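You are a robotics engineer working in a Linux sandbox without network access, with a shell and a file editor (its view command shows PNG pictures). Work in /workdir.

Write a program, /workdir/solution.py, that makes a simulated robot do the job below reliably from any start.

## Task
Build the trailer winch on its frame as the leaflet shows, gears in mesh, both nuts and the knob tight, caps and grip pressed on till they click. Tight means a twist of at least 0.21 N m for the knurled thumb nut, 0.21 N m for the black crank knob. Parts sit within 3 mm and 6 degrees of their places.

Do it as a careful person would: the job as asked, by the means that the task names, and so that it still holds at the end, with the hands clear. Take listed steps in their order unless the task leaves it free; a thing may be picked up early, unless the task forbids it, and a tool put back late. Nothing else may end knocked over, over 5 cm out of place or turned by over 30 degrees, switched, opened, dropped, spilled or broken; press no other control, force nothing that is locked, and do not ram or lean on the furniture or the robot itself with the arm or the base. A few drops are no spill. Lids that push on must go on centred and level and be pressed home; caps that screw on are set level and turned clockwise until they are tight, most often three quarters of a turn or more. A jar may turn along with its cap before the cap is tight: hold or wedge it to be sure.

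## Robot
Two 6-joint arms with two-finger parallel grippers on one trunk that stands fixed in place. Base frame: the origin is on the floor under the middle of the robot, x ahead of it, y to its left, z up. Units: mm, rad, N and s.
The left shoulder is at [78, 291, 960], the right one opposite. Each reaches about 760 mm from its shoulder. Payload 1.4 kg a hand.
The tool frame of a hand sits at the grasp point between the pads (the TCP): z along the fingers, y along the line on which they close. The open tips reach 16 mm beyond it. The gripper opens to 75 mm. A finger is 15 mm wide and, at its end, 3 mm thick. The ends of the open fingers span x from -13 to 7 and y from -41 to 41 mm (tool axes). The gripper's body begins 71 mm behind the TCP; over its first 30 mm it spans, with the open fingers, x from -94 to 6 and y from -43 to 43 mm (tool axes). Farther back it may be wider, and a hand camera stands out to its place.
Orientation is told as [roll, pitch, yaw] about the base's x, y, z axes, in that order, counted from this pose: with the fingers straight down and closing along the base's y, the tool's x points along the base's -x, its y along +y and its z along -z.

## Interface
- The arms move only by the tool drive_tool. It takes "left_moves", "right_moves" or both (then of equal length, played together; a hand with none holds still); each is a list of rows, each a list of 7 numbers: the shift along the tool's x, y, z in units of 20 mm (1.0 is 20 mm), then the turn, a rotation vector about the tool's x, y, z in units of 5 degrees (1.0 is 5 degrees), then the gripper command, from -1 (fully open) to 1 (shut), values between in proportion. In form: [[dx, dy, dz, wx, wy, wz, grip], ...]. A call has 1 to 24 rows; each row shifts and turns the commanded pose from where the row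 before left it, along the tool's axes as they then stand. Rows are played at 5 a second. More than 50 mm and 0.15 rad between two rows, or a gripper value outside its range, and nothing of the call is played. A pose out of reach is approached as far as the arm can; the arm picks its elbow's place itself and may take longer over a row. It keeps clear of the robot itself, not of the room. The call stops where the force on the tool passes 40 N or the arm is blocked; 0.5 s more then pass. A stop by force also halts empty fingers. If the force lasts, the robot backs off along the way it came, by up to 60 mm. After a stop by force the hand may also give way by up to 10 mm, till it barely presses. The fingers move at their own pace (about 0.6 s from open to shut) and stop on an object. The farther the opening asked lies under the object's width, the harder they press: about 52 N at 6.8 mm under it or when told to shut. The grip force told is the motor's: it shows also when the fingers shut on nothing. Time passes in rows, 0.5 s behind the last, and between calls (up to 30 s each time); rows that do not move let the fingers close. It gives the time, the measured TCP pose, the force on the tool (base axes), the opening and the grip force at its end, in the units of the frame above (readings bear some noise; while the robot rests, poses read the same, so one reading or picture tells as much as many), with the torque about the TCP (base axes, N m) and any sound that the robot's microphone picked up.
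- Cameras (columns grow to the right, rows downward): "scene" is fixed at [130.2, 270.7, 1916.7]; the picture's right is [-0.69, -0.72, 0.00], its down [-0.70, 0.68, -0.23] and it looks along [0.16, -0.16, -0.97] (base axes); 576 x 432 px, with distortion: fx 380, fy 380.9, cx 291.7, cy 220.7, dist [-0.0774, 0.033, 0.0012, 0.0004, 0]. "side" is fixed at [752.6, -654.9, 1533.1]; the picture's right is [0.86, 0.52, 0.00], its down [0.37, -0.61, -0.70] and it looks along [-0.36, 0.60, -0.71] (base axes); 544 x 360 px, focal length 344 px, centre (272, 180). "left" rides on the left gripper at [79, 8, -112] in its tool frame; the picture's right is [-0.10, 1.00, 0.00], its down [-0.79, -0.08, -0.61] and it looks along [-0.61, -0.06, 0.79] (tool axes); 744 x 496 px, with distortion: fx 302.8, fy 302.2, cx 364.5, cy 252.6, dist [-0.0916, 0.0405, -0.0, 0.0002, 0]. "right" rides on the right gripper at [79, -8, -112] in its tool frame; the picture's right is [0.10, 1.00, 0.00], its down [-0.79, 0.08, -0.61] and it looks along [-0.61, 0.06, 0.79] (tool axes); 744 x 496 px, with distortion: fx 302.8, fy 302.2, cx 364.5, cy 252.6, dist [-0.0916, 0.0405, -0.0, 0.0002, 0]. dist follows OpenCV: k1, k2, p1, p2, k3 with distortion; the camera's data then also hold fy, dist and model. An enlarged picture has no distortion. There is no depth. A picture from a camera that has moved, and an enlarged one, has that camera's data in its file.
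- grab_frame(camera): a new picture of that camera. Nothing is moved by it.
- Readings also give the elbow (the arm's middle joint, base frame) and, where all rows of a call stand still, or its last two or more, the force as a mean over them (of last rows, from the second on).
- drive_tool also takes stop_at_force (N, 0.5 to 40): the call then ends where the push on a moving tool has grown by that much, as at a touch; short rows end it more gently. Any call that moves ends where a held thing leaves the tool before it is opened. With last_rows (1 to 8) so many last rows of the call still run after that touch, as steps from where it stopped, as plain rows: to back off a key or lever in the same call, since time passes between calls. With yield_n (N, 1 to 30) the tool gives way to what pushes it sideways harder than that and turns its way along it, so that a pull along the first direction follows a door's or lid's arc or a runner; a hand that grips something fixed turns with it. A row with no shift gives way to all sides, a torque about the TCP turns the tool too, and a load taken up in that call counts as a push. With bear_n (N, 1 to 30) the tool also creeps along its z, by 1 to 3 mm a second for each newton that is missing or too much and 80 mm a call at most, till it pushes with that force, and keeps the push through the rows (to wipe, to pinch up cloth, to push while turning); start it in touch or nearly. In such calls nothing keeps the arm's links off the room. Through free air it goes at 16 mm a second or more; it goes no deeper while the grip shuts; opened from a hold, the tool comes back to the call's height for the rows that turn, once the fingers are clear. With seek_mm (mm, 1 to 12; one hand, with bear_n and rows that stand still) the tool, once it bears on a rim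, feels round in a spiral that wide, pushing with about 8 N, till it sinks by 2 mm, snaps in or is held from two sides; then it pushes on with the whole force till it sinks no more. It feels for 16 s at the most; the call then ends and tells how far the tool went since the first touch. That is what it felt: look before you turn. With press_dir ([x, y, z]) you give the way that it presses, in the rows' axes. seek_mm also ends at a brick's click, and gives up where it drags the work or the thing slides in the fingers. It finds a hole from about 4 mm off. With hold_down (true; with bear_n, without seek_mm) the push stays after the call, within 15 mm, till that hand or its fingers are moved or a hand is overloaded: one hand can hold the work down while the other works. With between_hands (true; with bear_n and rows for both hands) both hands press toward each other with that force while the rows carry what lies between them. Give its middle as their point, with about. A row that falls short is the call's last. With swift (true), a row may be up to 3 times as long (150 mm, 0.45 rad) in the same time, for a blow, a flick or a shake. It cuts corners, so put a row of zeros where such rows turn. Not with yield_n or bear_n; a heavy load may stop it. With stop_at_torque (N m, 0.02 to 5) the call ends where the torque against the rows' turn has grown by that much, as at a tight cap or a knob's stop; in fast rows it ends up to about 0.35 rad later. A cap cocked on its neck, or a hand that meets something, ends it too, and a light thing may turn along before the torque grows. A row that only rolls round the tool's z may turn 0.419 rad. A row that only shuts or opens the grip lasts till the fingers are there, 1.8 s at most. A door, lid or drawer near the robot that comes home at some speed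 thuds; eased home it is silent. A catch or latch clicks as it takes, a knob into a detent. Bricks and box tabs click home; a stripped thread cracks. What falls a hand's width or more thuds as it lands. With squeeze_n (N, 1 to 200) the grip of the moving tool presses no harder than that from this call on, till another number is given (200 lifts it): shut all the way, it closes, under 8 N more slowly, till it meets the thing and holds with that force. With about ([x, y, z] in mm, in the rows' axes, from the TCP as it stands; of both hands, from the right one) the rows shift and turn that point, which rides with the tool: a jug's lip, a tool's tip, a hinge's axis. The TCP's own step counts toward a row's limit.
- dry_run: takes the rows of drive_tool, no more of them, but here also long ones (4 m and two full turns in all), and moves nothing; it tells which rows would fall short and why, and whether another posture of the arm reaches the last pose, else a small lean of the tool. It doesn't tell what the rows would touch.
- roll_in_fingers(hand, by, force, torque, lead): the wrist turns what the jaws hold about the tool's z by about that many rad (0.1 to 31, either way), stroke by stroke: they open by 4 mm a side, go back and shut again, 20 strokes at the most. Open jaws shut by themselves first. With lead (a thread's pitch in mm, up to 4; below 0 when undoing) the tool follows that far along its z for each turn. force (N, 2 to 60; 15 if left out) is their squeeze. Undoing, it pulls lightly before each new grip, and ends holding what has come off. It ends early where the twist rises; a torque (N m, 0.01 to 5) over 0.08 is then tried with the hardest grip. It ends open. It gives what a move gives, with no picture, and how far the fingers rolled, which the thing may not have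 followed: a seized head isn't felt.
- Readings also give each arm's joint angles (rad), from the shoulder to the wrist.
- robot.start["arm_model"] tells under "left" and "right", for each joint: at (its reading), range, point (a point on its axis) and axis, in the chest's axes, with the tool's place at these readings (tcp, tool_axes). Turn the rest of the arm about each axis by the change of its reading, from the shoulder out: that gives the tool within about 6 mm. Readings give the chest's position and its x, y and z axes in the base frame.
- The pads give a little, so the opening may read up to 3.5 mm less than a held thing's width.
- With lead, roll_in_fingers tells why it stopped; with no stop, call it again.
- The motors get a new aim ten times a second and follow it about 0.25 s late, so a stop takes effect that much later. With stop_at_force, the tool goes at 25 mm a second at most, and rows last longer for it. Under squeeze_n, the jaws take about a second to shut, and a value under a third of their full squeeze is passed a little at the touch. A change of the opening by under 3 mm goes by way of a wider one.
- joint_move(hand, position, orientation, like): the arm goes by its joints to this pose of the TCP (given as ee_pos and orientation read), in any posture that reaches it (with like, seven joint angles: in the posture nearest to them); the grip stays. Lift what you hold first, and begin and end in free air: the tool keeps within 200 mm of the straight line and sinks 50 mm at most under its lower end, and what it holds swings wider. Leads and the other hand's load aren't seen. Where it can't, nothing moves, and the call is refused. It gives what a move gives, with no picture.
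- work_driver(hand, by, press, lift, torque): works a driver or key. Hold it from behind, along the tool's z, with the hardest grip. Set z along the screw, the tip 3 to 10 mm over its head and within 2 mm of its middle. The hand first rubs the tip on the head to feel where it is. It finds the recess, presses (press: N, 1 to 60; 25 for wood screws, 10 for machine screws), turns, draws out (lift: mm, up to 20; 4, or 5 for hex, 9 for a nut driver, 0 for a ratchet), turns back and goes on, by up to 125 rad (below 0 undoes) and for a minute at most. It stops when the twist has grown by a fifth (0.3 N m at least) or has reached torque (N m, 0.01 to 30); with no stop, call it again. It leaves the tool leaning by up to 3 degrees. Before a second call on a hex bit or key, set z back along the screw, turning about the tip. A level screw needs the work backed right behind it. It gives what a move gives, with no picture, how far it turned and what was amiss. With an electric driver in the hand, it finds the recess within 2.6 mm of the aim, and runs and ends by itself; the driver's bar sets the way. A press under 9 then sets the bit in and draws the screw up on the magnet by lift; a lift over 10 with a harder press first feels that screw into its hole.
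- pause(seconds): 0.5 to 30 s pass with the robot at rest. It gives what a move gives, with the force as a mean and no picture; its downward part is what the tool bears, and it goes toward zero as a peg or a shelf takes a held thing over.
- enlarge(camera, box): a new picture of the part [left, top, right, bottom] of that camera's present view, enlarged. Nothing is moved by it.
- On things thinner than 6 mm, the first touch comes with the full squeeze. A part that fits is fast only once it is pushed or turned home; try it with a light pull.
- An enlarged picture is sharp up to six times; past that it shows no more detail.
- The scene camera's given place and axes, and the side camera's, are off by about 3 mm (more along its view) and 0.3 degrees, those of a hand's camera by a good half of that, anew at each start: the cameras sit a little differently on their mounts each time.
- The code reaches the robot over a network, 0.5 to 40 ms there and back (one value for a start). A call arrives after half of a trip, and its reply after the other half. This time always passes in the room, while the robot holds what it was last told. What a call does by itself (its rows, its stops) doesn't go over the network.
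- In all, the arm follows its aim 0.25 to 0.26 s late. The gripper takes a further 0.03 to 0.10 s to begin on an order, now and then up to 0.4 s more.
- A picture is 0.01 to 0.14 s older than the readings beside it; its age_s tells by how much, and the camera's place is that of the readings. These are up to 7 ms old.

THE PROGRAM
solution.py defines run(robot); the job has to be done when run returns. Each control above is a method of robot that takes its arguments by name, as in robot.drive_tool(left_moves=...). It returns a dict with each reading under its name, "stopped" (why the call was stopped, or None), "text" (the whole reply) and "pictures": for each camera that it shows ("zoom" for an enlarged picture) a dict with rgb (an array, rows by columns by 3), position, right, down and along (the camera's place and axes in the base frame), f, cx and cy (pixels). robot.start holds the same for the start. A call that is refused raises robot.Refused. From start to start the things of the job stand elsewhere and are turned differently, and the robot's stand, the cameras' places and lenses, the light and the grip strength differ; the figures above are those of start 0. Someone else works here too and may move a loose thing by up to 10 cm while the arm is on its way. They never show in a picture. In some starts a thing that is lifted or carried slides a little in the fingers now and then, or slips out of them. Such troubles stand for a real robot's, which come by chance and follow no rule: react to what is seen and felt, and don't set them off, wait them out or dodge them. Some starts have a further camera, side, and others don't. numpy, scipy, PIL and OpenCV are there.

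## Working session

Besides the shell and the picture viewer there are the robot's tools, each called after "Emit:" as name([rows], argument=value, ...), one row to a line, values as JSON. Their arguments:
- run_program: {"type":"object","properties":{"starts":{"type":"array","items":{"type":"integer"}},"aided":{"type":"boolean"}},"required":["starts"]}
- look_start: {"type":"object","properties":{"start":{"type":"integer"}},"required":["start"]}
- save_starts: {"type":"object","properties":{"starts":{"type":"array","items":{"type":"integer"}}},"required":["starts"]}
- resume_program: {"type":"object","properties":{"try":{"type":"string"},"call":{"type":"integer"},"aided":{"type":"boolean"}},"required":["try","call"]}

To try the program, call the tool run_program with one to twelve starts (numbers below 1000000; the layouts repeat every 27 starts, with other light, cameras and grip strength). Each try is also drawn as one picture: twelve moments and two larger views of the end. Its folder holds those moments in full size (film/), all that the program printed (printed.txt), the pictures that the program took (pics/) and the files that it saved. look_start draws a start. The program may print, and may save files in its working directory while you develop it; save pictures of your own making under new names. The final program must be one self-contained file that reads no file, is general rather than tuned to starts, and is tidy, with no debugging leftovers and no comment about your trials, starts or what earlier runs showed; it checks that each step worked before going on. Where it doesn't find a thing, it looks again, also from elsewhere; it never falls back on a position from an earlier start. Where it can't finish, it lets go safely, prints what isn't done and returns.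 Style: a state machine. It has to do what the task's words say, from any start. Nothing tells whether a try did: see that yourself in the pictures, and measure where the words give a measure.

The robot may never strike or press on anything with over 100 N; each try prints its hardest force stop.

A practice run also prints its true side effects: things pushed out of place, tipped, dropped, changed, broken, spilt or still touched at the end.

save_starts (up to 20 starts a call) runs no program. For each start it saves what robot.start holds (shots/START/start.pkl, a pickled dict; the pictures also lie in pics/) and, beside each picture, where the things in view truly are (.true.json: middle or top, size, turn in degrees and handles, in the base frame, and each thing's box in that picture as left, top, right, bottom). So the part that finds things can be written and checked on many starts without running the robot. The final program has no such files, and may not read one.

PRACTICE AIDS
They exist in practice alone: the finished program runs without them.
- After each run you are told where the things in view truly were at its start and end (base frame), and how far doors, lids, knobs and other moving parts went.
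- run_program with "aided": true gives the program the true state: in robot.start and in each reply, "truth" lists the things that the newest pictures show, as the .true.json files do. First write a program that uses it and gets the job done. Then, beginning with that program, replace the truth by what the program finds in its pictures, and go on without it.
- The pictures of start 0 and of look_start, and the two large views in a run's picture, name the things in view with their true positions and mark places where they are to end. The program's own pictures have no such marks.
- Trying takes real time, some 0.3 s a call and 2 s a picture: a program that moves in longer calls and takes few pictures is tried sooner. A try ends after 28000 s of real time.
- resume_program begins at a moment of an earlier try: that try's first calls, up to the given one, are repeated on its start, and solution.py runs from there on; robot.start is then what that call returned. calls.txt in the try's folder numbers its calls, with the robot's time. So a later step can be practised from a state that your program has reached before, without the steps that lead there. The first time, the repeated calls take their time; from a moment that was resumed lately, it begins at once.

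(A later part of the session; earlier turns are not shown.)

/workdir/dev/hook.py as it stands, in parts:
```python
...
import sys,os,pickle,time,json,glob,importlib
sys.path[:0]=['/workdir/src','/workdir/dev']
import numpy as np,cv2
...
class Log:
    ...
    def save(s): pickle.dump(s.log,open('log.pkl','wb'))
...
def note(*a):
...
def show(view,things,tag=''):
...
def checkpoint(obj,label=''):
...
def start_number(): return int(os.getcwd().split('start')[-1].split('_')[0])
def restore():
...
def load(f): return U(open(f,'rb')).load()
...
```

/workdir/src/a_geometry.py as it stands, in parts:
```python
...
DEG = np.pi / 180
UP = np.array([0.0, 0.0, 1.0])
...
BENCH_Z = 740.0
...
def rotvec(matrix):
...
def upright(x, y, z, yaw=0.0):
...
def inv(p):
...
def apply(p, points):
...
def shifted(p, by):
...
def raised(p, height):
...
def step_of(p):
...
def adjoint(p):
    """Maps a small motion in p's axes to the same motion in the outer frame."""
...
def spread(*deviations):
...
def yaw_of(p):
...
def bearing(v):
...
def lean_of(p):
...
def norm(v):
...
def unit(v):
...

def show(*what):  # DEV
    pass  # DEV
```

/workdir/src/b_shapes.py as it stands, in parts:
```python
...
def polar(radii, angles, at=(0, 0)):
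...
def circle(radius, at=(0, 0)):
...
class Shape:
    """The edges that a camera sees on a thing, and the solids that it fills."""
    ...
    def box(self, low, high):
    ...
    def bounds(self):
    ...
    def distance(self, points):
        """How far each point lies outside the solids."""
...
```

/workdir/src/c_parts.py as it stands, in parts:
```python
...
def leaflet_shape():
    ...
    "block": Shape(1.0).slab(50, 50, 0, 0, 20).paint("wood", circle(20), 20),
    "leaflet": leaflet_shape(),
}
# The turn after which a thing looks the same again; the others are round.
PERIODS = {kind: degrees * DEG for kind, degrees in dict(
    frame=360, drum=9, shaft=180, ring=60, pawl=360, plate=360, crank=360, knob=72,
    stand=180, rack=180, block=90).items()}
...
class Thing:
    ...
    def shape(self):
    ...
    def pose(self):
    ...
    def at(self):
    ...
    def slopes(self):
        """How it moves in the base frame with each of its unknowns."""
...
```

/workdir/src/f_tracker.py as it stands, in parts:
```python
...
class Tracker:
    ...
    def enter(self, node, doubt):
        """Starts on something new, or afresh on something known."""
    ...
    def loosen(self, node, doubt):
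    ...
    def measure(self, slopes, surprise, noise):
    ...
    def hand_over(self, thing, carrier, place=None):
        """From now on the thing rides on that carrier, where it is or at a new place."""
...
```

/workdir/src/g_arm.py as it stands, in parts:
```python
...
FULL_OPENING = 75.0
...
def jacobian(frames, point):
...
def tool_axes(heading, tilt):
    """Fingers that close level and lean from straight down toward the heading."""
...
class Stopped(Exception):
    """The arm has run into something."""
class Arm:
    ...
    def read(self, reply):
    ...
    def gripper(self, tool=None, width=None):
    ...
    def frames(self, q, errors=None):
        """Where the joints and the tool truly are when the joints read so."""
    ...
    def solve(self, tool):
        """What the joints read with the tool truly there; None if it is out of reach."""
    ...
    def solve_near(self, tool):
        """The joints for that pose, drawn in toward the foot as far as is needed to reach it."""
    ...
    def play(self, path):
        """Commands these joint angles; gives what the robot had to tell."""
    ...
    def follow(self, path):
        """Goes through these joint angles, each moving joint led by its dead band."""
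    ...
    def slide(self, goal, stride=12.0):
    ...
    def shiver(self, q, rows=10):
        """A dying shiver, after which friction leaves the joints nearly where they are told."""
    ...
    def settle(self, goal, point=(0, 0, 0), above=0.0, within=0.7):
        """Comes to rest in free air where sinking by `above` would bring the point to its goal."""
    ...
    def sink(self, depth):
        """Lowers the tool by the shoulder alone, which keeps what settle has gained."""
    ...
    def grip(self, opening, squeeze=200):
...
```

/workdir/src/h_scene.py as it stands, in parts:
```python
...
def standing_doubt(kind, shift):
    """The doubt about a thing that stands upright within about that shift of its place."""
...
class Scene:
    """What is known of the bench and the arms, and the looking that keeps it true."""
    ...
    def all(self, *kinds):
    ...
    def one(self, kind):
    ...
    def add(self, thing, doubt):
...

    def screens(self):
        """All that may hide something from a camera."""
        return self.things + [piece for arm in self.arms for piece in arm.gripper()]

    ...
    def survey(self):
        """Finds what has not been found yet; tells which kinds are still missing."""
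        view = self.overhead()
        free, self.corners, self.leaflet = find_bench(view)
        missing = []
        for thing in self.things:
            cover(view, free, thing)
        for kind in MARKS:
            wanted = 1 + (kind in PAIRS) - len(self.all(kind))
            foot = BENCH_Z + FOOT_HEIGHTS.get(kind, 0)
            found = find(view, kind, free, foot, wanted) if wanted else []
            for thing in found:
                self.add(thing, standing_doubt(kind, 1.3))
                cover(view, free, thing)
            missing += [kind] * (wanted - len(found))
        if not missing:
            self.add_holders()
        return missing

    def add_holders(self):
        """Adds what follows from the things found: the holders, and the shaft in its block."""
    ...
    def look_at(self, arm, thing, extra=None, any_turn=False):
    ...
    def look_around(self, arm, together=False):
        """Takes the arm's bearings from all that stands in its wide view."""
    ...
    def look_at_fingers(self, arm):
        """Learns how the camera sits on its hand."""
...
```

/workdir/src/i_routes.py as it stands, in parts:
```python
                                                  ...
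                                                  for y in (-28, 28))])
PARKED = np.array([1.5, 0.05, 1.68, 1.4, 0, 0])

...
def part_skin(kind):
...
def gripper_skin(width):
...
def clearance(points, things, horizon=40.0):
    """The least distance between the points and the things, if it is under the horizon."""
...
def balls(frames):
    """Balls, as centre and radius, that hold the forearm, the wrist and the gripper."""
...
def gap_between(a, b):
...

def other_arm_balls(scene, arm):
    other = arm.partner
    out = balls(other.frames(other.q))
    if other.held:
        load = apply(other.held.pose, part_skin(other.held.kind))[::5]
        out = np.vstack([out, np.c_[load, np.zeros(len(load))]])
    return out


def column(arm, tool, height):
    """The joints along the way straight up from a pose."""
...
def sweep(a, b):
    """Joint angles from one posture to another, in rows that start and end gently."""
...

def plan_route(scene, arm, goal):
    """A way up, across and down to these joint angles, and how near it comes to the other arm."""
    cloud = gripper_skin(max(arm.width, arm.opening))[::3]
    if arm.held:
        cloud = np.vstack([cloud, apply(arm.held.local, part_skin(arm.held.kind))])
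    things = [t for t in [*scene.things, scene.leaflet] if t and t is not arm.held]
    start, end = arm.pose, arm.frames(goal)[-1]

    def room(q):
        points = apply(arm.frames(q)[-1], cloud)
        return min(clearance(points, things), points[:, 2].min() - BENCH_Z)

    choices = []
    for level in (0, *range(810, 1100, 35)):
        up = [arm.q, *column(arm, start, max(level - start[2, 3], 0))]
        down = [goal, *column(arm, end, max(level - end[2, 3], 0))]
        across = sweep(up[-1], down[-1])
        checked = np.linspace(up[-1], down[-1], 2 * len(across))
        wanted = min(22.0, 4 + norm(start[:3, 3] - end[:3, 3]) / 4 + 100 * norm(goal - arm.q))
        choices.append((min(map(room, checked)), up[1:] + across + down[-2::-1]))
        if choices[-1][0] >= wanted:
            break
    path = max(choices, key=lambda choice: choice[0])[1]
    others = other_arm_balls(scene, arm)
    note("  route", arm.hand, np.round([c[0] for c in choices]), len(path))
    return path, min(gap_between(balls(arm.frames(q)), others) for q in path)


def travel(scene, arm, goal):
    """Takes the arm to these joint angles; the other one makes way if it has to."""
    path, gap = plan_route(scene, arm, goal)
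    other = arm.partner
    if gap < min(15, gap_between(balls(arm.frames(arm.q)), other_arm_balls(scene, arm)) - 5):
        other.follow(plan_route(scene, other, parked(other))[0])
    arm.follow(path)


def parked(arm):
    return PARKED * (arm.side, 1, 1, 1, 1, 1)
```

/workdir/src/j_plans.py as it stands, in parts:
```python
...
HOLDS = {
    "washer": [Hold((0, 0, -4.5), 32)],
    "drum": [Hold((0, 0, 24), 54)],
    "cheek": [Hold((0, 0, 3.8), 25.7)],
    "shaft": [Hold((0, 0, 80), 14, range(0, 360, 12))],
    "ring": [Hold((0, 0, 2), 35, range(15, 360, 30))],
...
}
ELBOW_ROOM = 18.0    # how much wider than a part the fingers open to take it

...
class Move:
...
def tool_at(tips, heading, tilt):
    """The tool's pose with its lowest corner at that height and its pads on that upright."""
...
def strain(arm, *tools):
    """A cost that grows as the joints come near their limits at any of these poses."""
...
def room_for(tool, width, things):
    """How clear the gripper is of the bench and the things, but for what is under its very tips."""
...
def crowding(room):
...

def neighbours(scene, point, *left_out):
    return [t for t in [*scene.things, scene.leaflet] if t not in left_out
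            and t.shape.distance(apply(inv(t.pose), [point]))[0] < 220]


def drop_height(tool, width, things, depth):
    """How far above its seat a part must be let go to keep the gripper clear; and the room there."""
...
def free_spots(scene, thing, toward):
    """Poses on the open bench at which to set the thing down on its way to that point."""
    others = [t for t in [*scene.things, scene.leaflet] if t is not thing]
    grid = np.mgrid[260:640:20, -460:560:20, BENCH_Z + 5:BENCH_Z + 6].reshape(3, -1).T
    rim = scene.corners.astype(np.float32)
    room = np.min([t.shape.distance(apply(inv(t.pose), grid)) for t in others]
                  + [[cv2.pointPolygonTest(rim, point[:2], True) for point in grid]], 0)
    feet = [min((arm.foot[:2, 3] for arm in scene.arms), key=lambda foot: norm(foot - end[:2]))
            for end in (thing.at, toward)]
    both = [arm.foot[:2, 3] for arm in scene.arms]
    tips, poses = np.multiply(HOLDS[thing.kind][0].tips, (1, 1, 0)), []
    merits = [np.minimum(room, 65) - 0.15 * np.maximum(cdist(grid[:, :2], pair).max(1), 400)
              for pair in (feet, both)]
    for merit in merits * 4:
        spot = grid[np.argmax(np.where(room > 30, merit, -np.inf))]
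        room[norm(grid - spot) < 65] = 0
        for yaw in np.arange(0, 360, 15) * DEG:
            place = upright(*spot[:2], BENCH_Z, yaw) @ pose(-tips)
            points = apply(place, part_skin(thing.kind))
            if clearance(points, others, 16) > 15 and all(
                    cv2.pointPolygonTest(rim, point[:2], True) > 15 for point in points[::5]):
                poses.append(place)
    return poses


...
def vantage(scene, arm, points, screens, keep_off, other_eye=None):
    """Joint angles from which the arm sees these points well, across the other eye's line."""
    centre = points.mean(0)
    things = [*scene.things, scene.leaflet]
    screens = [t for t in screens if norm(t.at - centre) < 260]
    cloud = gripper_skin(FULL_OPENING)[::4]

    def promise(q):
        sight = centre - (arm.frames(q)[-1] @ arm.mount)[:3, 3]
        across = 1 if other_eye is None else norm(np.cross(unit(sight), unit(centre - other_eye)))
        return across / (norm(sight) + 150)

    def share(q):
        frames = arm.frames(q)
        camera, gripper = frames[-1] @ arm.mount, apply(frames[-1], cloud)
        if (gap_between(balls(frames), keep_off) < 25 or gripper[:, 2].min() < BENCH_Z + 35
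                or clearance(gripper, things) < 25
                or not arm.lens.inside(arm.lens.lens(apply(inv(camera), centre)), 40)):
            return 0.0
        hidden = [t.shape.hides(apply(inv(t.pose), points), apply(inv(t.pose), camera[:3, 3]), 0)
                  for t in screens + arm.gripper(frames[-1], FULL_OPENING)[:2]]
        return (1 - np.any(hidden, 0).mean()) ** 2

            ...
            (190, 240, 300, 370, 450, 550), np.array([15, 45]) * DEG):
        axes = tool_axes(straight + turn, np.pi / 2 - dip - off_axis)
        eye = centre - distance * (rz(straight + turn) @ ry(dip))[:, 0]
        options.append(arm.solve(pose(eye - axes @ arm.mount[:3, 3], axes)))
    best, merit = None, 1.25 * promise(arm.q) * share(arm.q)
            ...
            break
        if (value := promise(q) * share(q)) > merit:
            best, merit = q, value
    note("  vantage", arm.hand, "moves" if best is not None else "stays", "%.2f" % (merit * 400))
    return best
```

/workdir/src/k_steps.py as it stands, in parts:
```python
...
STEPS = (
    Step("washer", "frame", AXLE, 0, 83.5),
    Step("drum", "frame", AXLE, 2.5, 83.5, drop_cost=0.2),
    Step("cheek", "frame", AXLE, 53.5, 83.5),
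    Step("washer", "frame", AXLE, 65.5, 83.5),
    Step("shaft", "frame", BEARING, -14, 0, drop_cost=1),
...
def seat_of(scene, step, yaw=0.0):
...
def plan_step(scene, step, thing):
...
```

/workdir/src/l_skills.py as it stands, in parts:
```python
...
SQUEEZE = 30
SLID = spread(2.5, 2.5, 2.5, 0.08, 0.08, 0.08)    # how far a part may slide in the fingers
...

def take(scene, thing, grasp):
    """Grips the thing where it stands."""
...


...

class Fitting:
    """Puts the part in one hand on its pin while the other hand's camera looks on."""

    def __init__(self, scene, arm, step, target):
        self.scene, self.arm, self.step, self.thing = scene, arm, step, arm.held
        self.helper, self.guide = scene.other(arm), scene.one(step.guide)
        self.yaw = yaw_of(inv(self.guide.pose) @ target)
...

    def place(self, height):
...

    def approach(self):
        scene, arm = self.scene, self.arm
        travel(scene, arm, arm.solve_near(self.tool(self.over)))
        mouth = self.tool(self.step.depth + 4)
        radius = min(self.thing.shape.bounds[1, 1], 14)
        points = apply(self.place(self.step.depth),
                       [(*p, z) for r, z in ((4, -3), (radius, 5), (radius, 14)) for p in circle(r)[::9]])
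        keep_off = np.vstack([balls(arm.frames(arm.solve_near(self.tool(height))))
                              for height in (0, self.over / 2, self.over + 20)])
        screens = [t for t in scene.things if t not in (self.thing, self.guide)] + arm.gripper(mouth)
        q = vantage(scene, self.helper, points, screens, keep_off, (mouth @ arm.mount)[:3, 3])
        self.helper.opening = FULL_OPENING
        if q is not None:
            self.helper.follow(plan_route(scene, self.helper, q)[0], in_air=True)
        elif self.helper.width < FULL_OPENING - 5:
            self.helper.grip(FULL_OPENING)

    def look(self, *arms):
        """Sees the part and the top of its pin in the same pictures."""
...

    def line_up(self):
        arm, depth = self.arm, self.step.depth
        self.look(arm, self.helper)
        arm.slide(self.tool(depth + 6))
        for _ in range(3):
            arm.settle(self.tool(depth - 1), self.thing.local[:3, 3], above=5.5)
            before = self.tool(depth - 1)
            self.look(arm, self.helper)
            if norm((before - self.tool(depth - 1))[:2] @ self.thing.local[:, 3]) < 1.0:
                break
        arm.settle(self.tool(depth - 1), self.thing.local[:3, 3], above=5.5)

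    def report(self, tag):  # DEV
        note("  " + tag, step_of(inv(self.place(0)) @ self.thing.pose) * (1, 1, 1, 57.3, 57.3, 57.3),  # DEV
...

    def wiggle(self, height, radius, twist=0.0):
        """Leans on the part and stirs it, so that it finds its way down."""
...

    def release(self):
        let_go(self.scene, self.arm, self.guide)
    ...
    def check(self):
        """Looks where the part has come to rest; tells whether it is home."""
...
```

```bash
cd /workdir && python3 - <<'E'
def sub(p,*pairs):
    s=open(p).read()
    for a,b in pairs:
        assert a in s,(p,a)
        s=s.replace(a,b)
    open(p,'w').write(s)
open('dev/ed.py','w').write('''def sub(p,*pairs):
    p='/workdir/'+p; s=open(p).read()
    for a,b in pairs:
        assert a in s,(p,a)
        s=s.replace(a,b)
    open(p,'w').write(s)
def cut(p,a,b,new):
    p='/workdir/'+p; s=open(p).read(); i=s.index(a); j=s.index(b,i) if b else len(s)
    open(p,'w').write(s[:i]+new+s[j:])
''')
sub('src/c_parts.py',('''    "leaflet": leaflet_shape(),
''','''    "leaflet": leaflet_shape(),
    "trunk": Shape().box((-200, -420, 0), (165, 420, 930)),
'''))
sub('src/h_scene.py',('''    def screens(self):''','''    def obstacles(self, *left_out):
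        fixed = [self.leaflet, Thing("trunk", np.eye(4))]
        return [thing for thing in self.things + fixed if thing and thing not in left_out]

    def screens(self):'''))
sub('src/i_routes.py',("things = [t for t in [*scene.things, scene.leaflet] if t and t is not arm.held]","things = scene.obstacles(arm.held)"),
("other_arm_balls(scene, arm)","partner_balls(arm)"))
sub('src/j_plans.py',('''def neighbours(scene, point, *left_out):
    return [t for t in [*scene.things, scene.leaflet] if t not in left_out
            and t.shape.distance(apply(inv(t.pose), [point]))[0] < 220]''','''def neighbours(scene, point, *left_out):
    return [t for t in scene.obstacles(*left_out) if t.shape.distance(apply(inv(t.pose), [point]))[0] < 220]'''),
("others = [t for t in [*scene.things, scene.leaflet] if t is not thing]","others = scene.obstacles(thing)"),
("things = [*scene.things, scene.leaflet]","things = scene.obstacles()"),
("ELBOW_ROOM = 18.0",'WEIGHTS = dict(drum=4.7, cheek=1.0, shaft=1.7, tube=0.8, plate=2.5, crank=2.0, ring=0.5, nut=0.5)    # N\nELBOW_ROOM = 18.0'))
E
python3 - <<'E'
import sys; sys.path.insert(0,'/workdir/dev')
from ed import *
cut('src/i_routes.py','def plan_route',None,'''def plan_route(scene, arm, goal):
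    """A way up, across and down to these joint angles."""
    cloud = gripper_skin(max(arm.width, arm.opening))[::3]
    if arm.held:
        cloud = np.vstack([cloud, apply(arm.held.local, part_skin(arm.held.kind))])
    things = scene.obstacles(arm.held)
    start, end = arm.pose, arm.frames(goal)[-1]

    def room(q):
        points = apply(arm.frames(q)[-1], cloud)
        return min(clearance(points, things), points[:, 2].min() - BENCH_Z)

    choices = []
    for level in (0, *range(810, 1100, 35)):
        up = [arm.q, *column(arm, start, max(level - start[2, 3], 0))]
        down = [goal, *column(arm, end, max(level - end[2, 3], 0))]
        across = sweep(up[-1], down[-1])
        checked = np.linspace(up[-1], down[-1], 2 * len(across))
        wanted = min(22.0, 4 + norm(start[:3, 3] - end[:3, 3]) / 4 + 100 * norm(goal - arm.q))
        choices.append((min(map(room, checked)), up[1:] + across + down[-2::-1]))
        if choices[-1][0] >= wanted:
            break
    note("  route", arm.hand, np.round([c[0] for c in choices]))
    return max(choices, key=lambda choice: choice[0])[1]


def swept(arm, path):
    return np.vstack([balls(arm.frames(q)) for q in path])


def parked(arm):
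    return PARKED * (arm.side, 1, 1, 1, 1, 1)


def make_way(scene, arm, keep_off):
    """Draws the arm back toward its parking place until it is clear of these balls."""
    if gap_between(swept(arm, [arm.q]), keep_off) > ARMS_APART:
        return
    other = partner_balls(arm)
    away = unit((arm.at - arm.partner.at) * (1, 1, 0))
    if gap_between(swept(arm, plan_route(scene, arm, parked(arm))), other) < 5:
        arm.slide(shifted(arm.pose, 50 * away + 30 * UP), 25)
    path = plan_route(scene, arm, parked(arm))
    clear = [gap_between(swept(arm, [q]), keep_off) > ARMS_APART + 20 for q in path[:-1]] + [True]
    note("  make way", arm.hand, clear.index(True) + 1, "of", len(path))
    arm.follow(path[:clear.index(True) + 1])


def travel(scene, arm, goal, then=()):
    """Takes the arm to these joint angles; the other one makes way for that and for what follows."""
    path = plan_route(scene, arm, goal)
    leaving = [q for q in path if norm(q - arm.q) > 0.1]
    make_way(scene, arm.partner, swept(arm, [*leaving, goal, *then]))
    arm.follow(path)
''')
sub('src/i_routes.py',("PARKED = ","ARMS_APART = 15.0\nPARKED = "))
sub('src/j_plans.py',("gap_between(balls(frames), keep_off) < 25","gap_between(balls(frames), keep_off) < ARMS_APART + 10"),
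('''        if (value := promise(q) * share(q)) > merit:
            best, merit = q, value
''','''        value = promise(q) * share(q)
        if value > 1.03 * merit:
            path = plan_route(scene, arm, q)
            if gap_between(swept(arm, path), partner_balls(arm)) > ARMS_APART:
                best, merit = path, value
'''),('''"""Joint angles from which the arm sees''','''"""A way to where the arm sees'''))
cut('src/l_skills.py','def take(','class Fitting','''def reach_over(scene, arm, tool, height):
    """Brings the tool above that pose, with the way down to it free."""
    goal, low = arm.solve_near(raised(tool, height)), arm.solve_near(tool)
    if goal is None or low is None:
        raise Stopped("out of reach")
    travel(scene, arm, goal, np.linspace(goal, low, 4))


def take(scene, thing, grasp):
    """Grips the thing where it stands."""
    arm = grasp.arm
    arm.opening = min(grasp.width + ELBOW_ROOM, FULL_OPENING)
    hover = max(thing.shape.height - grasp.tool[2, 3] + 38, 30)
    reach_over(scene, arm, thing.pose @ grasp.tool, hover)
    if not scene.look_at(arm, thing, standing_doubt(thing.kind, 3)):
        raise Lost
    arm.slide(raised(thing.pose @ grasp.tool, 5))
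    if not scene.look_at(arm, thing):
        raise Lost
    goal = thing.pose @ grasp.tool
    arm.settle(goal, above=5, within=1.3)
    arm.sink(arm.at[2] - goal[2, 3])
    note("  take err", apply(inv(goal), arm.at))
    arm.grip(0, SQUEEZE)
    note("  width", arm.width, "of", grasp.width, apply(inv(goal), arm.at))
    if abs(arm.width + 1 - grasp.width) > 4.5:
        arm.grip(grasp.width + ELBOW_ROOM)
        raise Lost
    attach(scene, arm, thing, grasp)


def attach(scene, arm, thing, grasp):
    """Notes that the pads have centred the thing between them and carry it."""
    tracker = scene.tracker
    tracker.hand_over(thing, arm)
    between_pads = thing.pose @ grasp.tool
    carry = adjoint(grasp.tool)
    tracker.loosen(thing, carry @ spread(0.5, 2, 0.5, 0.02, 0.015, 0.02) @ carry.T)
    tracker.measure(tracker.slopes(thing, arm, between_pads)[1:2],
                    -apply(inv(arm.pose), between_pads[:3, 3])[1:2], spread(0.4))
    arm.held, arm.lift = thing, WEIGHTS.get(thing.kind, 0.2)
    arm.load_point = apply(thing.local, thing.shape.bounds.mean(0))


def let_go(scene, arm, carrier, spare=10.0):
    thing, arm.held = arm.held, None
    scene.tracker.hand_over(thing, carrier)
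    arm.lift, arm.aim = 0.0, arm.q
    arm.grip(arm.width + spare)


def set_down(scene, arm, place):
    thing = arm.held
    reach_over(scene, arm, place @ inv(thing.local), 25)
    scene.look_around(arm)
    if not scene.look_at(arm, thing, SLID):
        raise Lost
    goal = place @ inv(thing.local)
    arm.slide(raised(goal, 5))
    arm.sink(arm.at[2] - goal[2, 3] + 1)
    let_go(scene, arm, None, ELBOW_ROOM)
    thing.local = upright(*thing.at[:2], BENCH_Z, yaw_of(thing.pose))
    scene.tracker.enter(thing, standing_doubt(thing.kind, 1.5))
    arm.slide(raised(arm.pose, thing.shape.height + 15))


''')
cut('src/l_skills.py','    def approach','    def look(','''    def approach(self):
        scene, arm = self.scene, self.arm
        reach_over(scene, arm, self.tool(0), self.over)
        mouth = self.tool(self.step.depth + 4)
        radius = min(self.thing.shape.bounds[1, 1], 14)
        points = apply(self.place(self.step.depth),
                       [(*p, z) for r, z in ((4, -3), (radius, 5), (radius, 14)) for p in circle(r)[::9]])
        keep_off = swept(arm, [arm.solve_near(self.tool(h)) for h in (0, self.over / 2, self.over + 20)])
        screens = [t for t in scene.things if t not in (self.thing, self.guide)] + arm.gripper(mouth)
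        path = vantage(scene, self.helper, points, screens, keep_off, (mouth @ arm.mount)[:3, 3])
        self.helper.opening = FULL_OPENING
        if path:
            self.helper.follow(path)
        elif self.helper.width < FULL_OPENING - 5:
            self.helper.grip(FULL_OPENING)

''')
cut('src/l_skills.py','    def line_up','    def report','''    def line_up(self):
        arm, depth = self.arm, self.step.depth
        self.look(arm)
        arm.slide(self.tool(depth + 7))
        for _ in range(3):
            before = self.thing.local
            self.look(self.helper, arm)
            arm.settle(self.tool(depth - 1), self.thing.local[:3, 3], above=6)
            if norm(step_of(inv(before) @ self.thing.local) * (1, 1, 1, 50, 50, 50)) < 3:
                break

''')
cut('src/l_skills.py','    def wiggle','    def release','''    def stir(self, radius, twist):
        """Leans on the part and stirs it, so that it finds its way down."""
        arm, path, low = self.arm, [], self.place(self.height - 8)
        for angle in np.arange(13) * np.pi / 3:
            stir = upright(*polar(radius * min(1, 0.5 + angle / 8), angle), 0, twist * np.sin(angle / 2))
            path.append(arm.solve_near(low @ stir @ inv(self.thing.local)))
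        arm.follow([*path, arm.solve_near(low @ inv(self.thing.local))])

    def lower(self, height, slack):
        """Goes down to that height over the seat; tells whether it got within the slack of it."""
        twist = 4 * DEG if self.thing.kind in ("shaft", "crank", "ring") else 0.0
        self.arm.slide(self.tool(height - 1.5), 7)
        self.report("lowered")  # DEV
        for radius in (0, 1.5, 3.0):
            if self.height < height + slack:
                break
            if radius:
                self.stir(radius, twist * radius)
            if self.height > height + 8:
                self.arm.slide(self.tool(max(height, self.height - 25)), 7)
            self.arm.shiver(self.arm.solve_near(self.tool(max(height - 3, self.height - 12))), 6)
            self.report("wiggled")  # DEV
        return self.height < height + slack

    def insert(self):
        """Tells whether the part went down as far as the gripper can follow it."""
        arm, depth = self.arm, self.step.depth
        things = neighbours(self.scene, self.place(0)[:3, 3], self.thing)
        drop = min(drop_height(self.tool(0), arm.width, things, depth)[0], max(depth - 6, 0))
        self.report("lined up")  # DEV
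        arm.sink(self.height - depth + 5)
        self.report("sunk, drop %.1f" % drop)  # DEV
        if self.step.fix:
            return self.lower(max(depth - 8, 0), 6)
        if depth - drop > 20 and not self.lower(depth - 12, 7):
            return False
        return self.lower(drop, min(3 + drop, 7))

''')
sub('src/l_skills.py',("scene.other(arm)","arm.partner"))
E
cat > /workdir/src/m_fastening.py <<'E'
from l_skills import *

# --------------------------------------------------------------- fastening

PRESS_FORCES = (8, 14, 20, 26, 32)    # N


def plan_press(scene, thing):
    """The arm and the tool pose that press on the thing's top with the least give in the wrist."""
    top = apply(thing.pose, UP * thing.shape.height)
    things, options = neighbours(scene, top, thing), []
    for arm, heading, tilt in itertools.product(scene.arms, range(0, 360, 10), range(0, 36, 4)):
        tool = tool_at(top, heading * DEG, tilt * DEG)
        tool = shifted(tool, (top - apply(tool, (min(1 + tilt, 6), 0, 16))) * (1, 1, 0))
        cost = strain(arm, tool, raised(tool, 15))
        if cost < np.inf:
            levers = jacobian(arm.frames(arm.solve(tool)), top)[2, 3:]
            options.append((cost + crowding(room_for(raised(tool, -5), 0, things)) + norm(levers) / 20, arm, tool))
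    if not options:
        raise Stopped("out of reach")
    return min(options, key=lambda option: option[0])[1:]


def press(scene, thing):
    """Presses on the thing with shut fingers, harder and harder; tells whether it clicked."""
    arm, tool = plan_press(scene, thing)
    on_top = inv(thing.pose) @ tool
    reach_over(scene, arm, tool, 22)
    scene.look_at(arm, thing)
    top = apply(thing.pose, UP * thing.shape.height)
    tool = shifted(tool, top - apply(tool @ inv(on_top), UP * thing.shape.height))
    arm.opening, arm.squeeze, arm.load_point = 0, SQUEEZE, apply(inv(tool), top)
    arm.slide(raised(tool, 7), 4)
    arm.settle(tool, arm.load_point, above=6, within=1.0)
    arm.sink(arm.at[2] - tool[2, 3] + 1)
    clicked = False
    try:
        for force in PRESS_FORCES:
            arm.lift = -force
            clicked = "click" in arm.play([arm.solve_near(raised(tool, -2))] * 3)
            note("  press", force, clicked, apply(arm.pose, arm.load_point) - top, arm.force)
            if clicked:
                break
    finally:
        arm.lift = 0.0
        arm.play([arm.q] * 2)
        arm.slide(raised(arm.pose, 25))
    arm.grip(45)
    return clicked


def plan_strokes(scene, arm, step, thing):
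    """The longest clockwise run of tool poses, on the seated part, through which the arm can turn it."""
    hold, seat = HOLDS[thing.kind][0], seat_of(scene, step)
    things, best, merit = neighbours(scene, seat[:3, 3], thing), [], -np.inf
    ahead = bearing(seat[:3, 3] - arm.foot[:3, 3]) - yaw_of(seat)

    def fits(tool):
        return (strain(arm, seat @ tool, raised(seat @ tool, step.depth)) < 1.5
                and room_for(seat @ tool, hold.width + 12, things) > 3.5)

    for tilt in range(-5, 36, 5):
        tools = [tool_at(hold.tips, ahead + turn * DEG, tilt * DEG) for turn in range(96, -97, -8)]
        for good, run in itertools.groupby(tools, fits):
            run = list(run)
            if good and len(run) - abs(tilt) / 3 > merit:
                best, merit = run, len(run) - abs(tilt) / 3
    return best


def screw(scene, arm, step, thing):
    strokes = plan_strokes(scene, arm, step, thing)
    width = HOLDS[thing.kind][0].width
    note("  strokes", len(strokes) * 8 - 8, "tilt", 180 - lean_of(strokes[0]) / DEG)

    def height():
        return apply(inv(seat_of(scene, step)), thing.at)[2]

    def path(up):
        return [arm.solve_near(raised(seat_of(scene, step) @ tool, up)) for tool in strokes]

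    arm.opening = width + 12
    travel(scene, arm, path(35)[0], path(0))
    arm.slide(arm.frames(path(height())[0])[-1])
    for count in range(30):
        up = max(height() - 1, 0)
        arm.grip(0, 15)
        arm.lift, arm.load_point = -3.0, np.zeros(3)
        way = path(up)
        told = arm.play(way[1:] + way[-1:] * 2)
        note("  stroke", count, "lag", rotvec(arm.pose @ inv(arm.frames(way[-1])[-1])) / DEG, "torque", arm.torque, arm.force, arm.width,
             arm.at - arm.frames(way[-1])[-1, :3, 3])
        tight = abs(arm.torque[2]) > 0.25
        arm.lift, arm.aim = 0.0, arm.q
        arm.grip(width + 12)
        scene.tracker.loosen(thing, spread(0.2, 0.2, 1, 0.01, 0.01, 0.01))
        scene.look_at(arm, thing, None, thing.kind in PERIODS)
        note("  height", height())
        checkpoint(None, "stroke")  # DEV
        if tight:
            break
        arm.follow(path(up)[::-1])
    arm.slide(raised(arm.pose, 35))
    return tight
E
cat > /workdir/src/n_main.py <<'E'
from m_fastening import *


# ----------------------------------------------------------- state machine

# Where each hand looks about at first: swing, heading, tilt, height, and how far short of the frame.
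LOOKOUTS = ((0, 0, 20, 980, 90), (0.3, 0.7, 15, 930, 60), (0.6, -0.7, 25, 930, 60))


class Builder:
    """Each state is a method that does its work, checks it and gives the next state."""

    def __init__(self, robot):
        self.scene = Scene(robot)
        self.todo, self.done = list(STEPS), []
        self.thing = self.move = None
        self.mishaps = 0

    def run(self, state):
        while state:
            checkpoint((self, state.__name__), state.__name__ + " " + (self.todo[0].kind if self.todo else ""))  # DEV
            try:
                state = state()
            except (Stopped, Lost) as mishap:
                note("MISHAP", repr(mishap))
                state = self.recover

    @property
    def step(self):
        return self.todo[0]

    @property
    def arm(self):
        return self.move.grasp.arm

    def park(self):
        for arm in self.scene.arms:
            if norm(arm.q - parked(arm)) > 0.1:
                travel(self.scene, arm, parked(arm))

    def survey(self):
        for arm in self.scene.arms:
            arm.opening = 40
        self.park()
        missing = self.scene.survey()
        note("missing", missing)
        return self.calibrate

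    def calibrate(self):
        scene = self.scene
        for arm in scene.arms[::-1]:
            toward = (scene.one("frame").at - arm.foot[:3, 3])[:2]
            for index, (swing, heading, tilt, height, short) in enumerate(LOOKOUTS):
                way = bearing(toward) + swing * arm.side
                spot = polar(np.clip(norm(toward) - short, 300, 480), way, arm.foot[:2, 3])
                axes = tool_axes(way + heading * arm.side, tilt * DEG)
                travel(scene, arm, arm.solve_near(pose((*spot, height), axes)))
                if index == 0:
                    scene.look_at_fingers(arm)
                scene.look_around(arm, together=True)
        return self.choose

    def choose(self):
        if not self.todo:
            return self.finish
        scene, seat = self.scene, seat_of(self.scene, self.step)[:3, 3]
        spare = [thing for thing in scene.all(self.step.kind) if thing not in self.done]
        self.thing, self.mishaps = min(spare, key=lambda thing: norm(thing.at - seat)), 0
        if self.step.kind == "shaft":
            arm = min(scene.arms, key=lambda arm: norm(arm.foot[:3, 3] - self.thing.at))
            points = apply(self.thing.pose, [(*p, z) for p in circle(16)[::10] for z in (26, 37, 115)])
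            path = vantage(scene, arm, points, scene.things, partner_balls(arm))
            if path:
                arm.follow(path)
            scene.look_at(arm, self.thing, any_turn=True)
        return self.fetch

    def fetch(self):
        self.move = plan_step(self.scene, self.step, self.thing)
        if self.move.cost == np.inf:
            return self.finish
        take(self.scene, self.thing, self.move.grasp)
        self.arm.slide(raised(self.arm.pose, 25), 6)
        if not self.scene.look_at(self.arm, self.thing, SLID):
            raise Lost
        return self.fit if self.move.final else self.pass_on

    def pass_on(self):
        set_down(self.scene, self.arm, self.move.target)
        return self.fetch

    def fit(self):
        fitting = Fitting(self.scene, self.arm, self.step, self.move.target)
        fitting.approach()
        for _ in range(3):
            fitting.line_up()
            if fitting.insert():
                break
            self.arm.slide(fitting.tool(self.step.depth + 12))
        else:
            raise Stopped("it does not go on")
        fitting.release()
        fitting.check()
        return self.fasten if self.step.fix else self.tick_off

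    def fasten(self):
        if self.step.fix == "press":
            press(self.scene, self.thing)
        else:
            screw(self.scene, self.arm, self.step, self.thing)
        return self.tick_off

    def tick_off(self):
        self.done.append(self.thing)
        self.todo.pop(0)
        return self.choose

    def recover(self):
        self.mishaps += 1
        if self.mishaps > 2 or any(arm.held for arm in self.scene.arms):
            return None
        self.park()
        self.scene.things.remove(self.thing)
        self.scene.survey()
        return self.choose

    def finish(self):
        self.park()


def run(robot):
    builder = Builder(robot)
    builder.run(builder.survey)
E
cd /workdir && python3 - <<'E'
import sys; sys.path.insert(0,'/workdir/dev')
from ed import *
sub('src/h_scene.py',("        if not missing:\n","        if not missing and not self.all(\"stand\"):\n"))
sub('src/a_geometry.py',("def show(*what):  # DEV","def checkpoint(*what):  # DEV\n    pass  # DEV\n\n\ndef show(*what):  # DEV"))
E
cat > dev/p2.py <<'E'
import sys; sys.path[:0]=['/workdir/src','/workdir/dev']
import hook,pickle,time,a_geometry,types
a_geometry.note=lambda *a:0
from n_main import *
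def world(s):
    r=types.SimpleNamespace(start=pickle.load(open(f'shots/{s}/start.pkl','rb'))); sc=Scene(r)
    T,sc.corners=pickle.load(open(f'/tmp/world{s}.pkl','rb')); sc.leaflet=T[0]
    for t in T[1:-1]: sc.add(t,standing_doubt(t.kind,1))
    sc.add_holders(); return sc
if __name__=='__main__':
  for s in sys.argv[1:]:
    sc=world(s); done=[]; out=[]; t0=time.time()
    for st in STEPS:
        th=min((t for t in sc.all(st.kind) if t not in done),key=lambda t:norm(t.at-seat_of(sc,st)[:3,3])); done.append(th); o=st.kind
        for k in range(3):
            m=plan_step(sc,st,th); o+=' %s%.0f/%.1f'%(m.grasp.arm.hand[0],m.grasp.tilt/DEG,m.cost)
            if m.final: o+=' d%.0f'%drop_height(m.target@m.grasp.tool,m.grasp.width,neighbours(sc,m.target[:3,3],th),st.depth)[0]
            if m.cost==np.inf: o+=str(th.at[:2].round())
            th.carrier=None; th.local=m.target
            if m.final: break
        if st.fix=='screw': o+=' S'+str([(len(r)*8-8,round(180-lean_of(r[0])/DEG)) if (r:=plan_strokes(sc,a,st,th)) else 0 for a in sc.arms])
        if st.fix=='press': a,t=plan_press(sc,th); o+=' P%s%.0f'%(a.hand[0],180-lean_of(t)/DEG)
        out.append(o)
    print(s,'frame',sc.one('frame').at[:2].round(),round(yaw_of(sc.one('frame').pose)/DEG),'%.0fs'%(time.time()-t0),' | '.join(out),flush=True)
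E
(python3 dev/p2.py 2 5 8 9 > /tmp/a.txt 2>&1 &) ; python3 dev/p2.py 12 14 18 19 25; cat /tmp/a.txt
```

```text
12 frame [521. 208.] -90 39s washer l0/0.6 d15 | drum l10/0.0 d0 | cheek l35/0.7 d0 | washer l0/1.1 d0 | shaft l30/0.3 d0 | ring l45/4.9 d32 | pawl r45/2.7 d6 | yellow cap l30/1.4 d0 Pl16 | tube l45/1.1 d0 | tube r40/0.9 d0 | plate l0/0.2 d0 | bush l10/0.7 d0 | nut l-20/inf d0[675.  72.] S[(192, 0), 0] | nut l0/0.5 d0 S[(192, 10), (48, 35)] | blue cap l20/0.8 d0 Pl12 | crank l-20/inf d0[629. 152.] | knob r50/2.5 d0 S[(192, 10), 0] | grip l30/0.9 d0 Pl24
14 frame [525. 122.] -90 34s washer l0/0.7 d15 | drum l30/0.3 d0 | cheek l40/0.8 d0 | washer l10/1.1 d0 | shaft r35/0.4 d0 | ring l-20/inf d48[729. 503.] | pawl r45/2.5 d6 | yellow cap l30/1.4 d0 Pl16 | tube l35/0.8 d0 | tube r35/0.9 d0 | plate l0/0.2 d0 | bush l20/0.7 d0 | nut l45/1.9 d0 S[(192, 5), 0] | nut r30/1.0 d0 S[(128, 30), (112, 35)] | blue cap l10/0.6 d0 Pl12 | crank l-20/inf d0[678. 188.] | knob r35/1.4 d0 S[(144, 25), (32, 35)] | grip r30/0.9 d0 Pr28
18 frame [518. 112.] -90 49s washer l0/0.7 d15 | drum l20/0.1 d0 | cheek l20/0.4 d0 | washer l10/1.1 d0 | shaft l20/0.1 d0 | ring r40/1.2 d0 | pawl r0/5.0 l45/2.4 d6 | yellow cap r-20/1.4 d0 Pl16 | tube l10/0.6 d0 | tube r30/0.7 d0 | plate l0/0.2 d0 | bush l20/0.7 d0 | nut r40/5.5 l0/0.3 d0 S[(192, 5), 0] | nut r-20/0.8 d0 S[(128, 30), (128, 35)] | blue cap l0/0.6 d0 Pl12 | crank l-20/inf d0[ 836. -132.] | knob l-20/inf d0[ 763. -231.] S[(144, 20), (64, 35)] | grip r30/0.9 d0 Pr24
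19 frame [465. 164.] -90 57s washer l0/0.6 d15 | drum l0/0.1 d0 | cheek l20/0.4 d0 | washer l0/1.1 d0 | shaft l20/0.1 d0 | ring r40/1.0 d0 | pawl l45/4.7 d6 | yellow cap l-10/1.3 d0 Pl16 | tube r20/3.0 l0/0.5 d0 | tube r30/0.7 d0 | plate l0/0.2 d0 | bush l50/1.8 d0 | nut r50/5.6 l0/0.3 d0 S[(192, 0), 0] | nut r20/0.6 d0 S[(192, 5), (128, 30)] | blue cap l40/1.7 d0 Pl12 | crank l10/0.1 d0 | knob l0/0.3 d0 S[(192, 0), (64, 35)] | grip r30/0.9 d0 Pl20
25 frame [474. 112.] -90 52s washer l0/0.6 d15 | drum l0/0.0 d0 | cheek l50/1.3 d0 | washer l0/1.1 d0 | shaft r30/0.3 d0 | ring l20/1.8 d16 | pawl l20/5.2 r45/2.5 d6 | yellow cap l10/0.9 d0 Pl16 | tube l50/1.2 d0 | tube r20/0.6 d0 | plate l0/0.2 d0 | bush l10/0.7 d0 | nut l10/0.4 d0 S[(192, 0), 0] | nut r-10/0.5 d0 S[(176, 10), (144, 15)] | blue cap l20/0.8 d0 Pl12 | crank r35/1.5 d0 | knob l10/0.3 d0 S[(192, 5), (96, 35)] | grip r20/0.5 d0 Pr20
2 frame [414.  14.] -90 59s washer l0/0.6 d15 | drum l0/0.0 d0 | cheek l20/0.4 d0 | washer l0/1.1 d0 | shaft r0/0.0 d0 | ring l-10/1.6 d8 | pawl r45/2.6 d6 | yellow cap r0/1.2 d0 Pl16 | tube r30/0.7 d0 | tube r0/0.5 d0 | plate l0/0.2 d0 | bush l10/0.7 d0 | nut r-20/1.0 d0 S[(192, 0), (128, 35)] | nut r0/0.3 d0 S[(144, 25), (192, 0)] | blue cap r10/0.6 d0 Pl12 | crank r0/0.2 d0 | knob r10/0.3 d0 S[(192, 10), (192, 5)] | grip r10/0.3 d0 Pr12
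5 frame [458. 162.] -90 46s washer l0/0.6 d15 | drum l10/0.0 d0 | cheek l20/0.4 d0 | washer l0/1.1 d0 | shaft r30/0.3 d0 | ring l20/1.8 d16 | pawl r40/5.1 d12 | yellow cap r30/1.5 d0 Pl16 | tube l20/0.6 d0 | tube r40/1.0 d0 | plate l0/0.2 d0 | bush l0/0.6 d0 | nut l0/0.3 d0 S[(192, 0), 0] | nut r-10/0.6 d0 S[(192, 5), (128, 25)] | blue cap r40/1.7 d0 Pl12 | crank l20/0.2 d0 | knob r35/1.2 d0 S[(192, 0), (80, 35)] | grip r40/1.4 d0 Pl20
8 frame [468. 153.] -90 46s washer l0/0.6 d15 | drum l10/0.0 d0 | cheek l45/0.9 d0 | washer l0/1.1 d0 | shaft l20/0.1 d0 | ring l10/1.6 d24 | pawl r40/5.1 d12 | yellow cap r30/1.5 d0 Pl16 | tube l0/0.5 d0 | tube r30/0.7 d0 | plate l0/0.2 d0 | bush l10/0.7 d0 | nut l-10/0.6 d0 S[(192, 0), 0] | nut l0/0.4 d0 S[(192, 5), (128, 25)] | blue cap r40/1.7 d0 Pl12 | crank l-20/inf d0[618.  83.] | knob r35/1.2 d0 S[(192, 0), (80, 35)] | grip r35/1.2 d0 Pl20
9 frame [473. 158.] -90 42s washer l0/0.6 d15 | drum l20/0.1 d0 | cheek l30/0.6 d0 | washer l0/1.1 d0 | shaft l30/0.3 d0 | ring l-10/1.6 d8 | pawl r45/2.6 d6 | yellow cap r30/1.5 d0 Pl16 | tube l0/0.5 d0 | tube l10/0.5 d0 | plate l0/0.2 d0 | bush l30/0.9 d0 | nut l0/0.3 d0 S[(192, 0), 0] | nut l-20/inf d0[718. -60.] S[(192, 5), (128, 30)] | blue cap l0/0.6 d0 Pl12 | crank l-20/inf d0[617.  71.] | knob r40/1.5 d0 S[(192, 0), (64, 35)] | grip r30/0.9 d0 Pl20
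```

```bash
cd /workdir && sed -i '/checkpoint(None/d' src/m_fastening.py
mkdir -p dev/worlds && cp /tmp/world*.pkl dev/worlds/ && cat > dev/drv.py <<'E'
import sys; sys.path.insert(0,'/workdir/dev')
import hook,traceback
from n_main import *
SUB={0:[0,1,2,3,4,5],1:[4,5,6,7],2:[8,9,10,14,12],5:[4,15,17,16]}
def run(robot):
    robot=hook.attach(robot)
    try:
        st=hook.restore()
        if st is None:
            b=Builder(robot); name='survey'
            if hook.start_number() in SUB: b.todo=[STEPS[i] for i in SUB[hook.start_number()]]
        else: b,name=st
        b.run(getattr(b,name))
    except Exception: note(traceback.format_exc())
    finally: robot.save()
E
cp dev/drv.py solution.py
```

```text
(no output)
```

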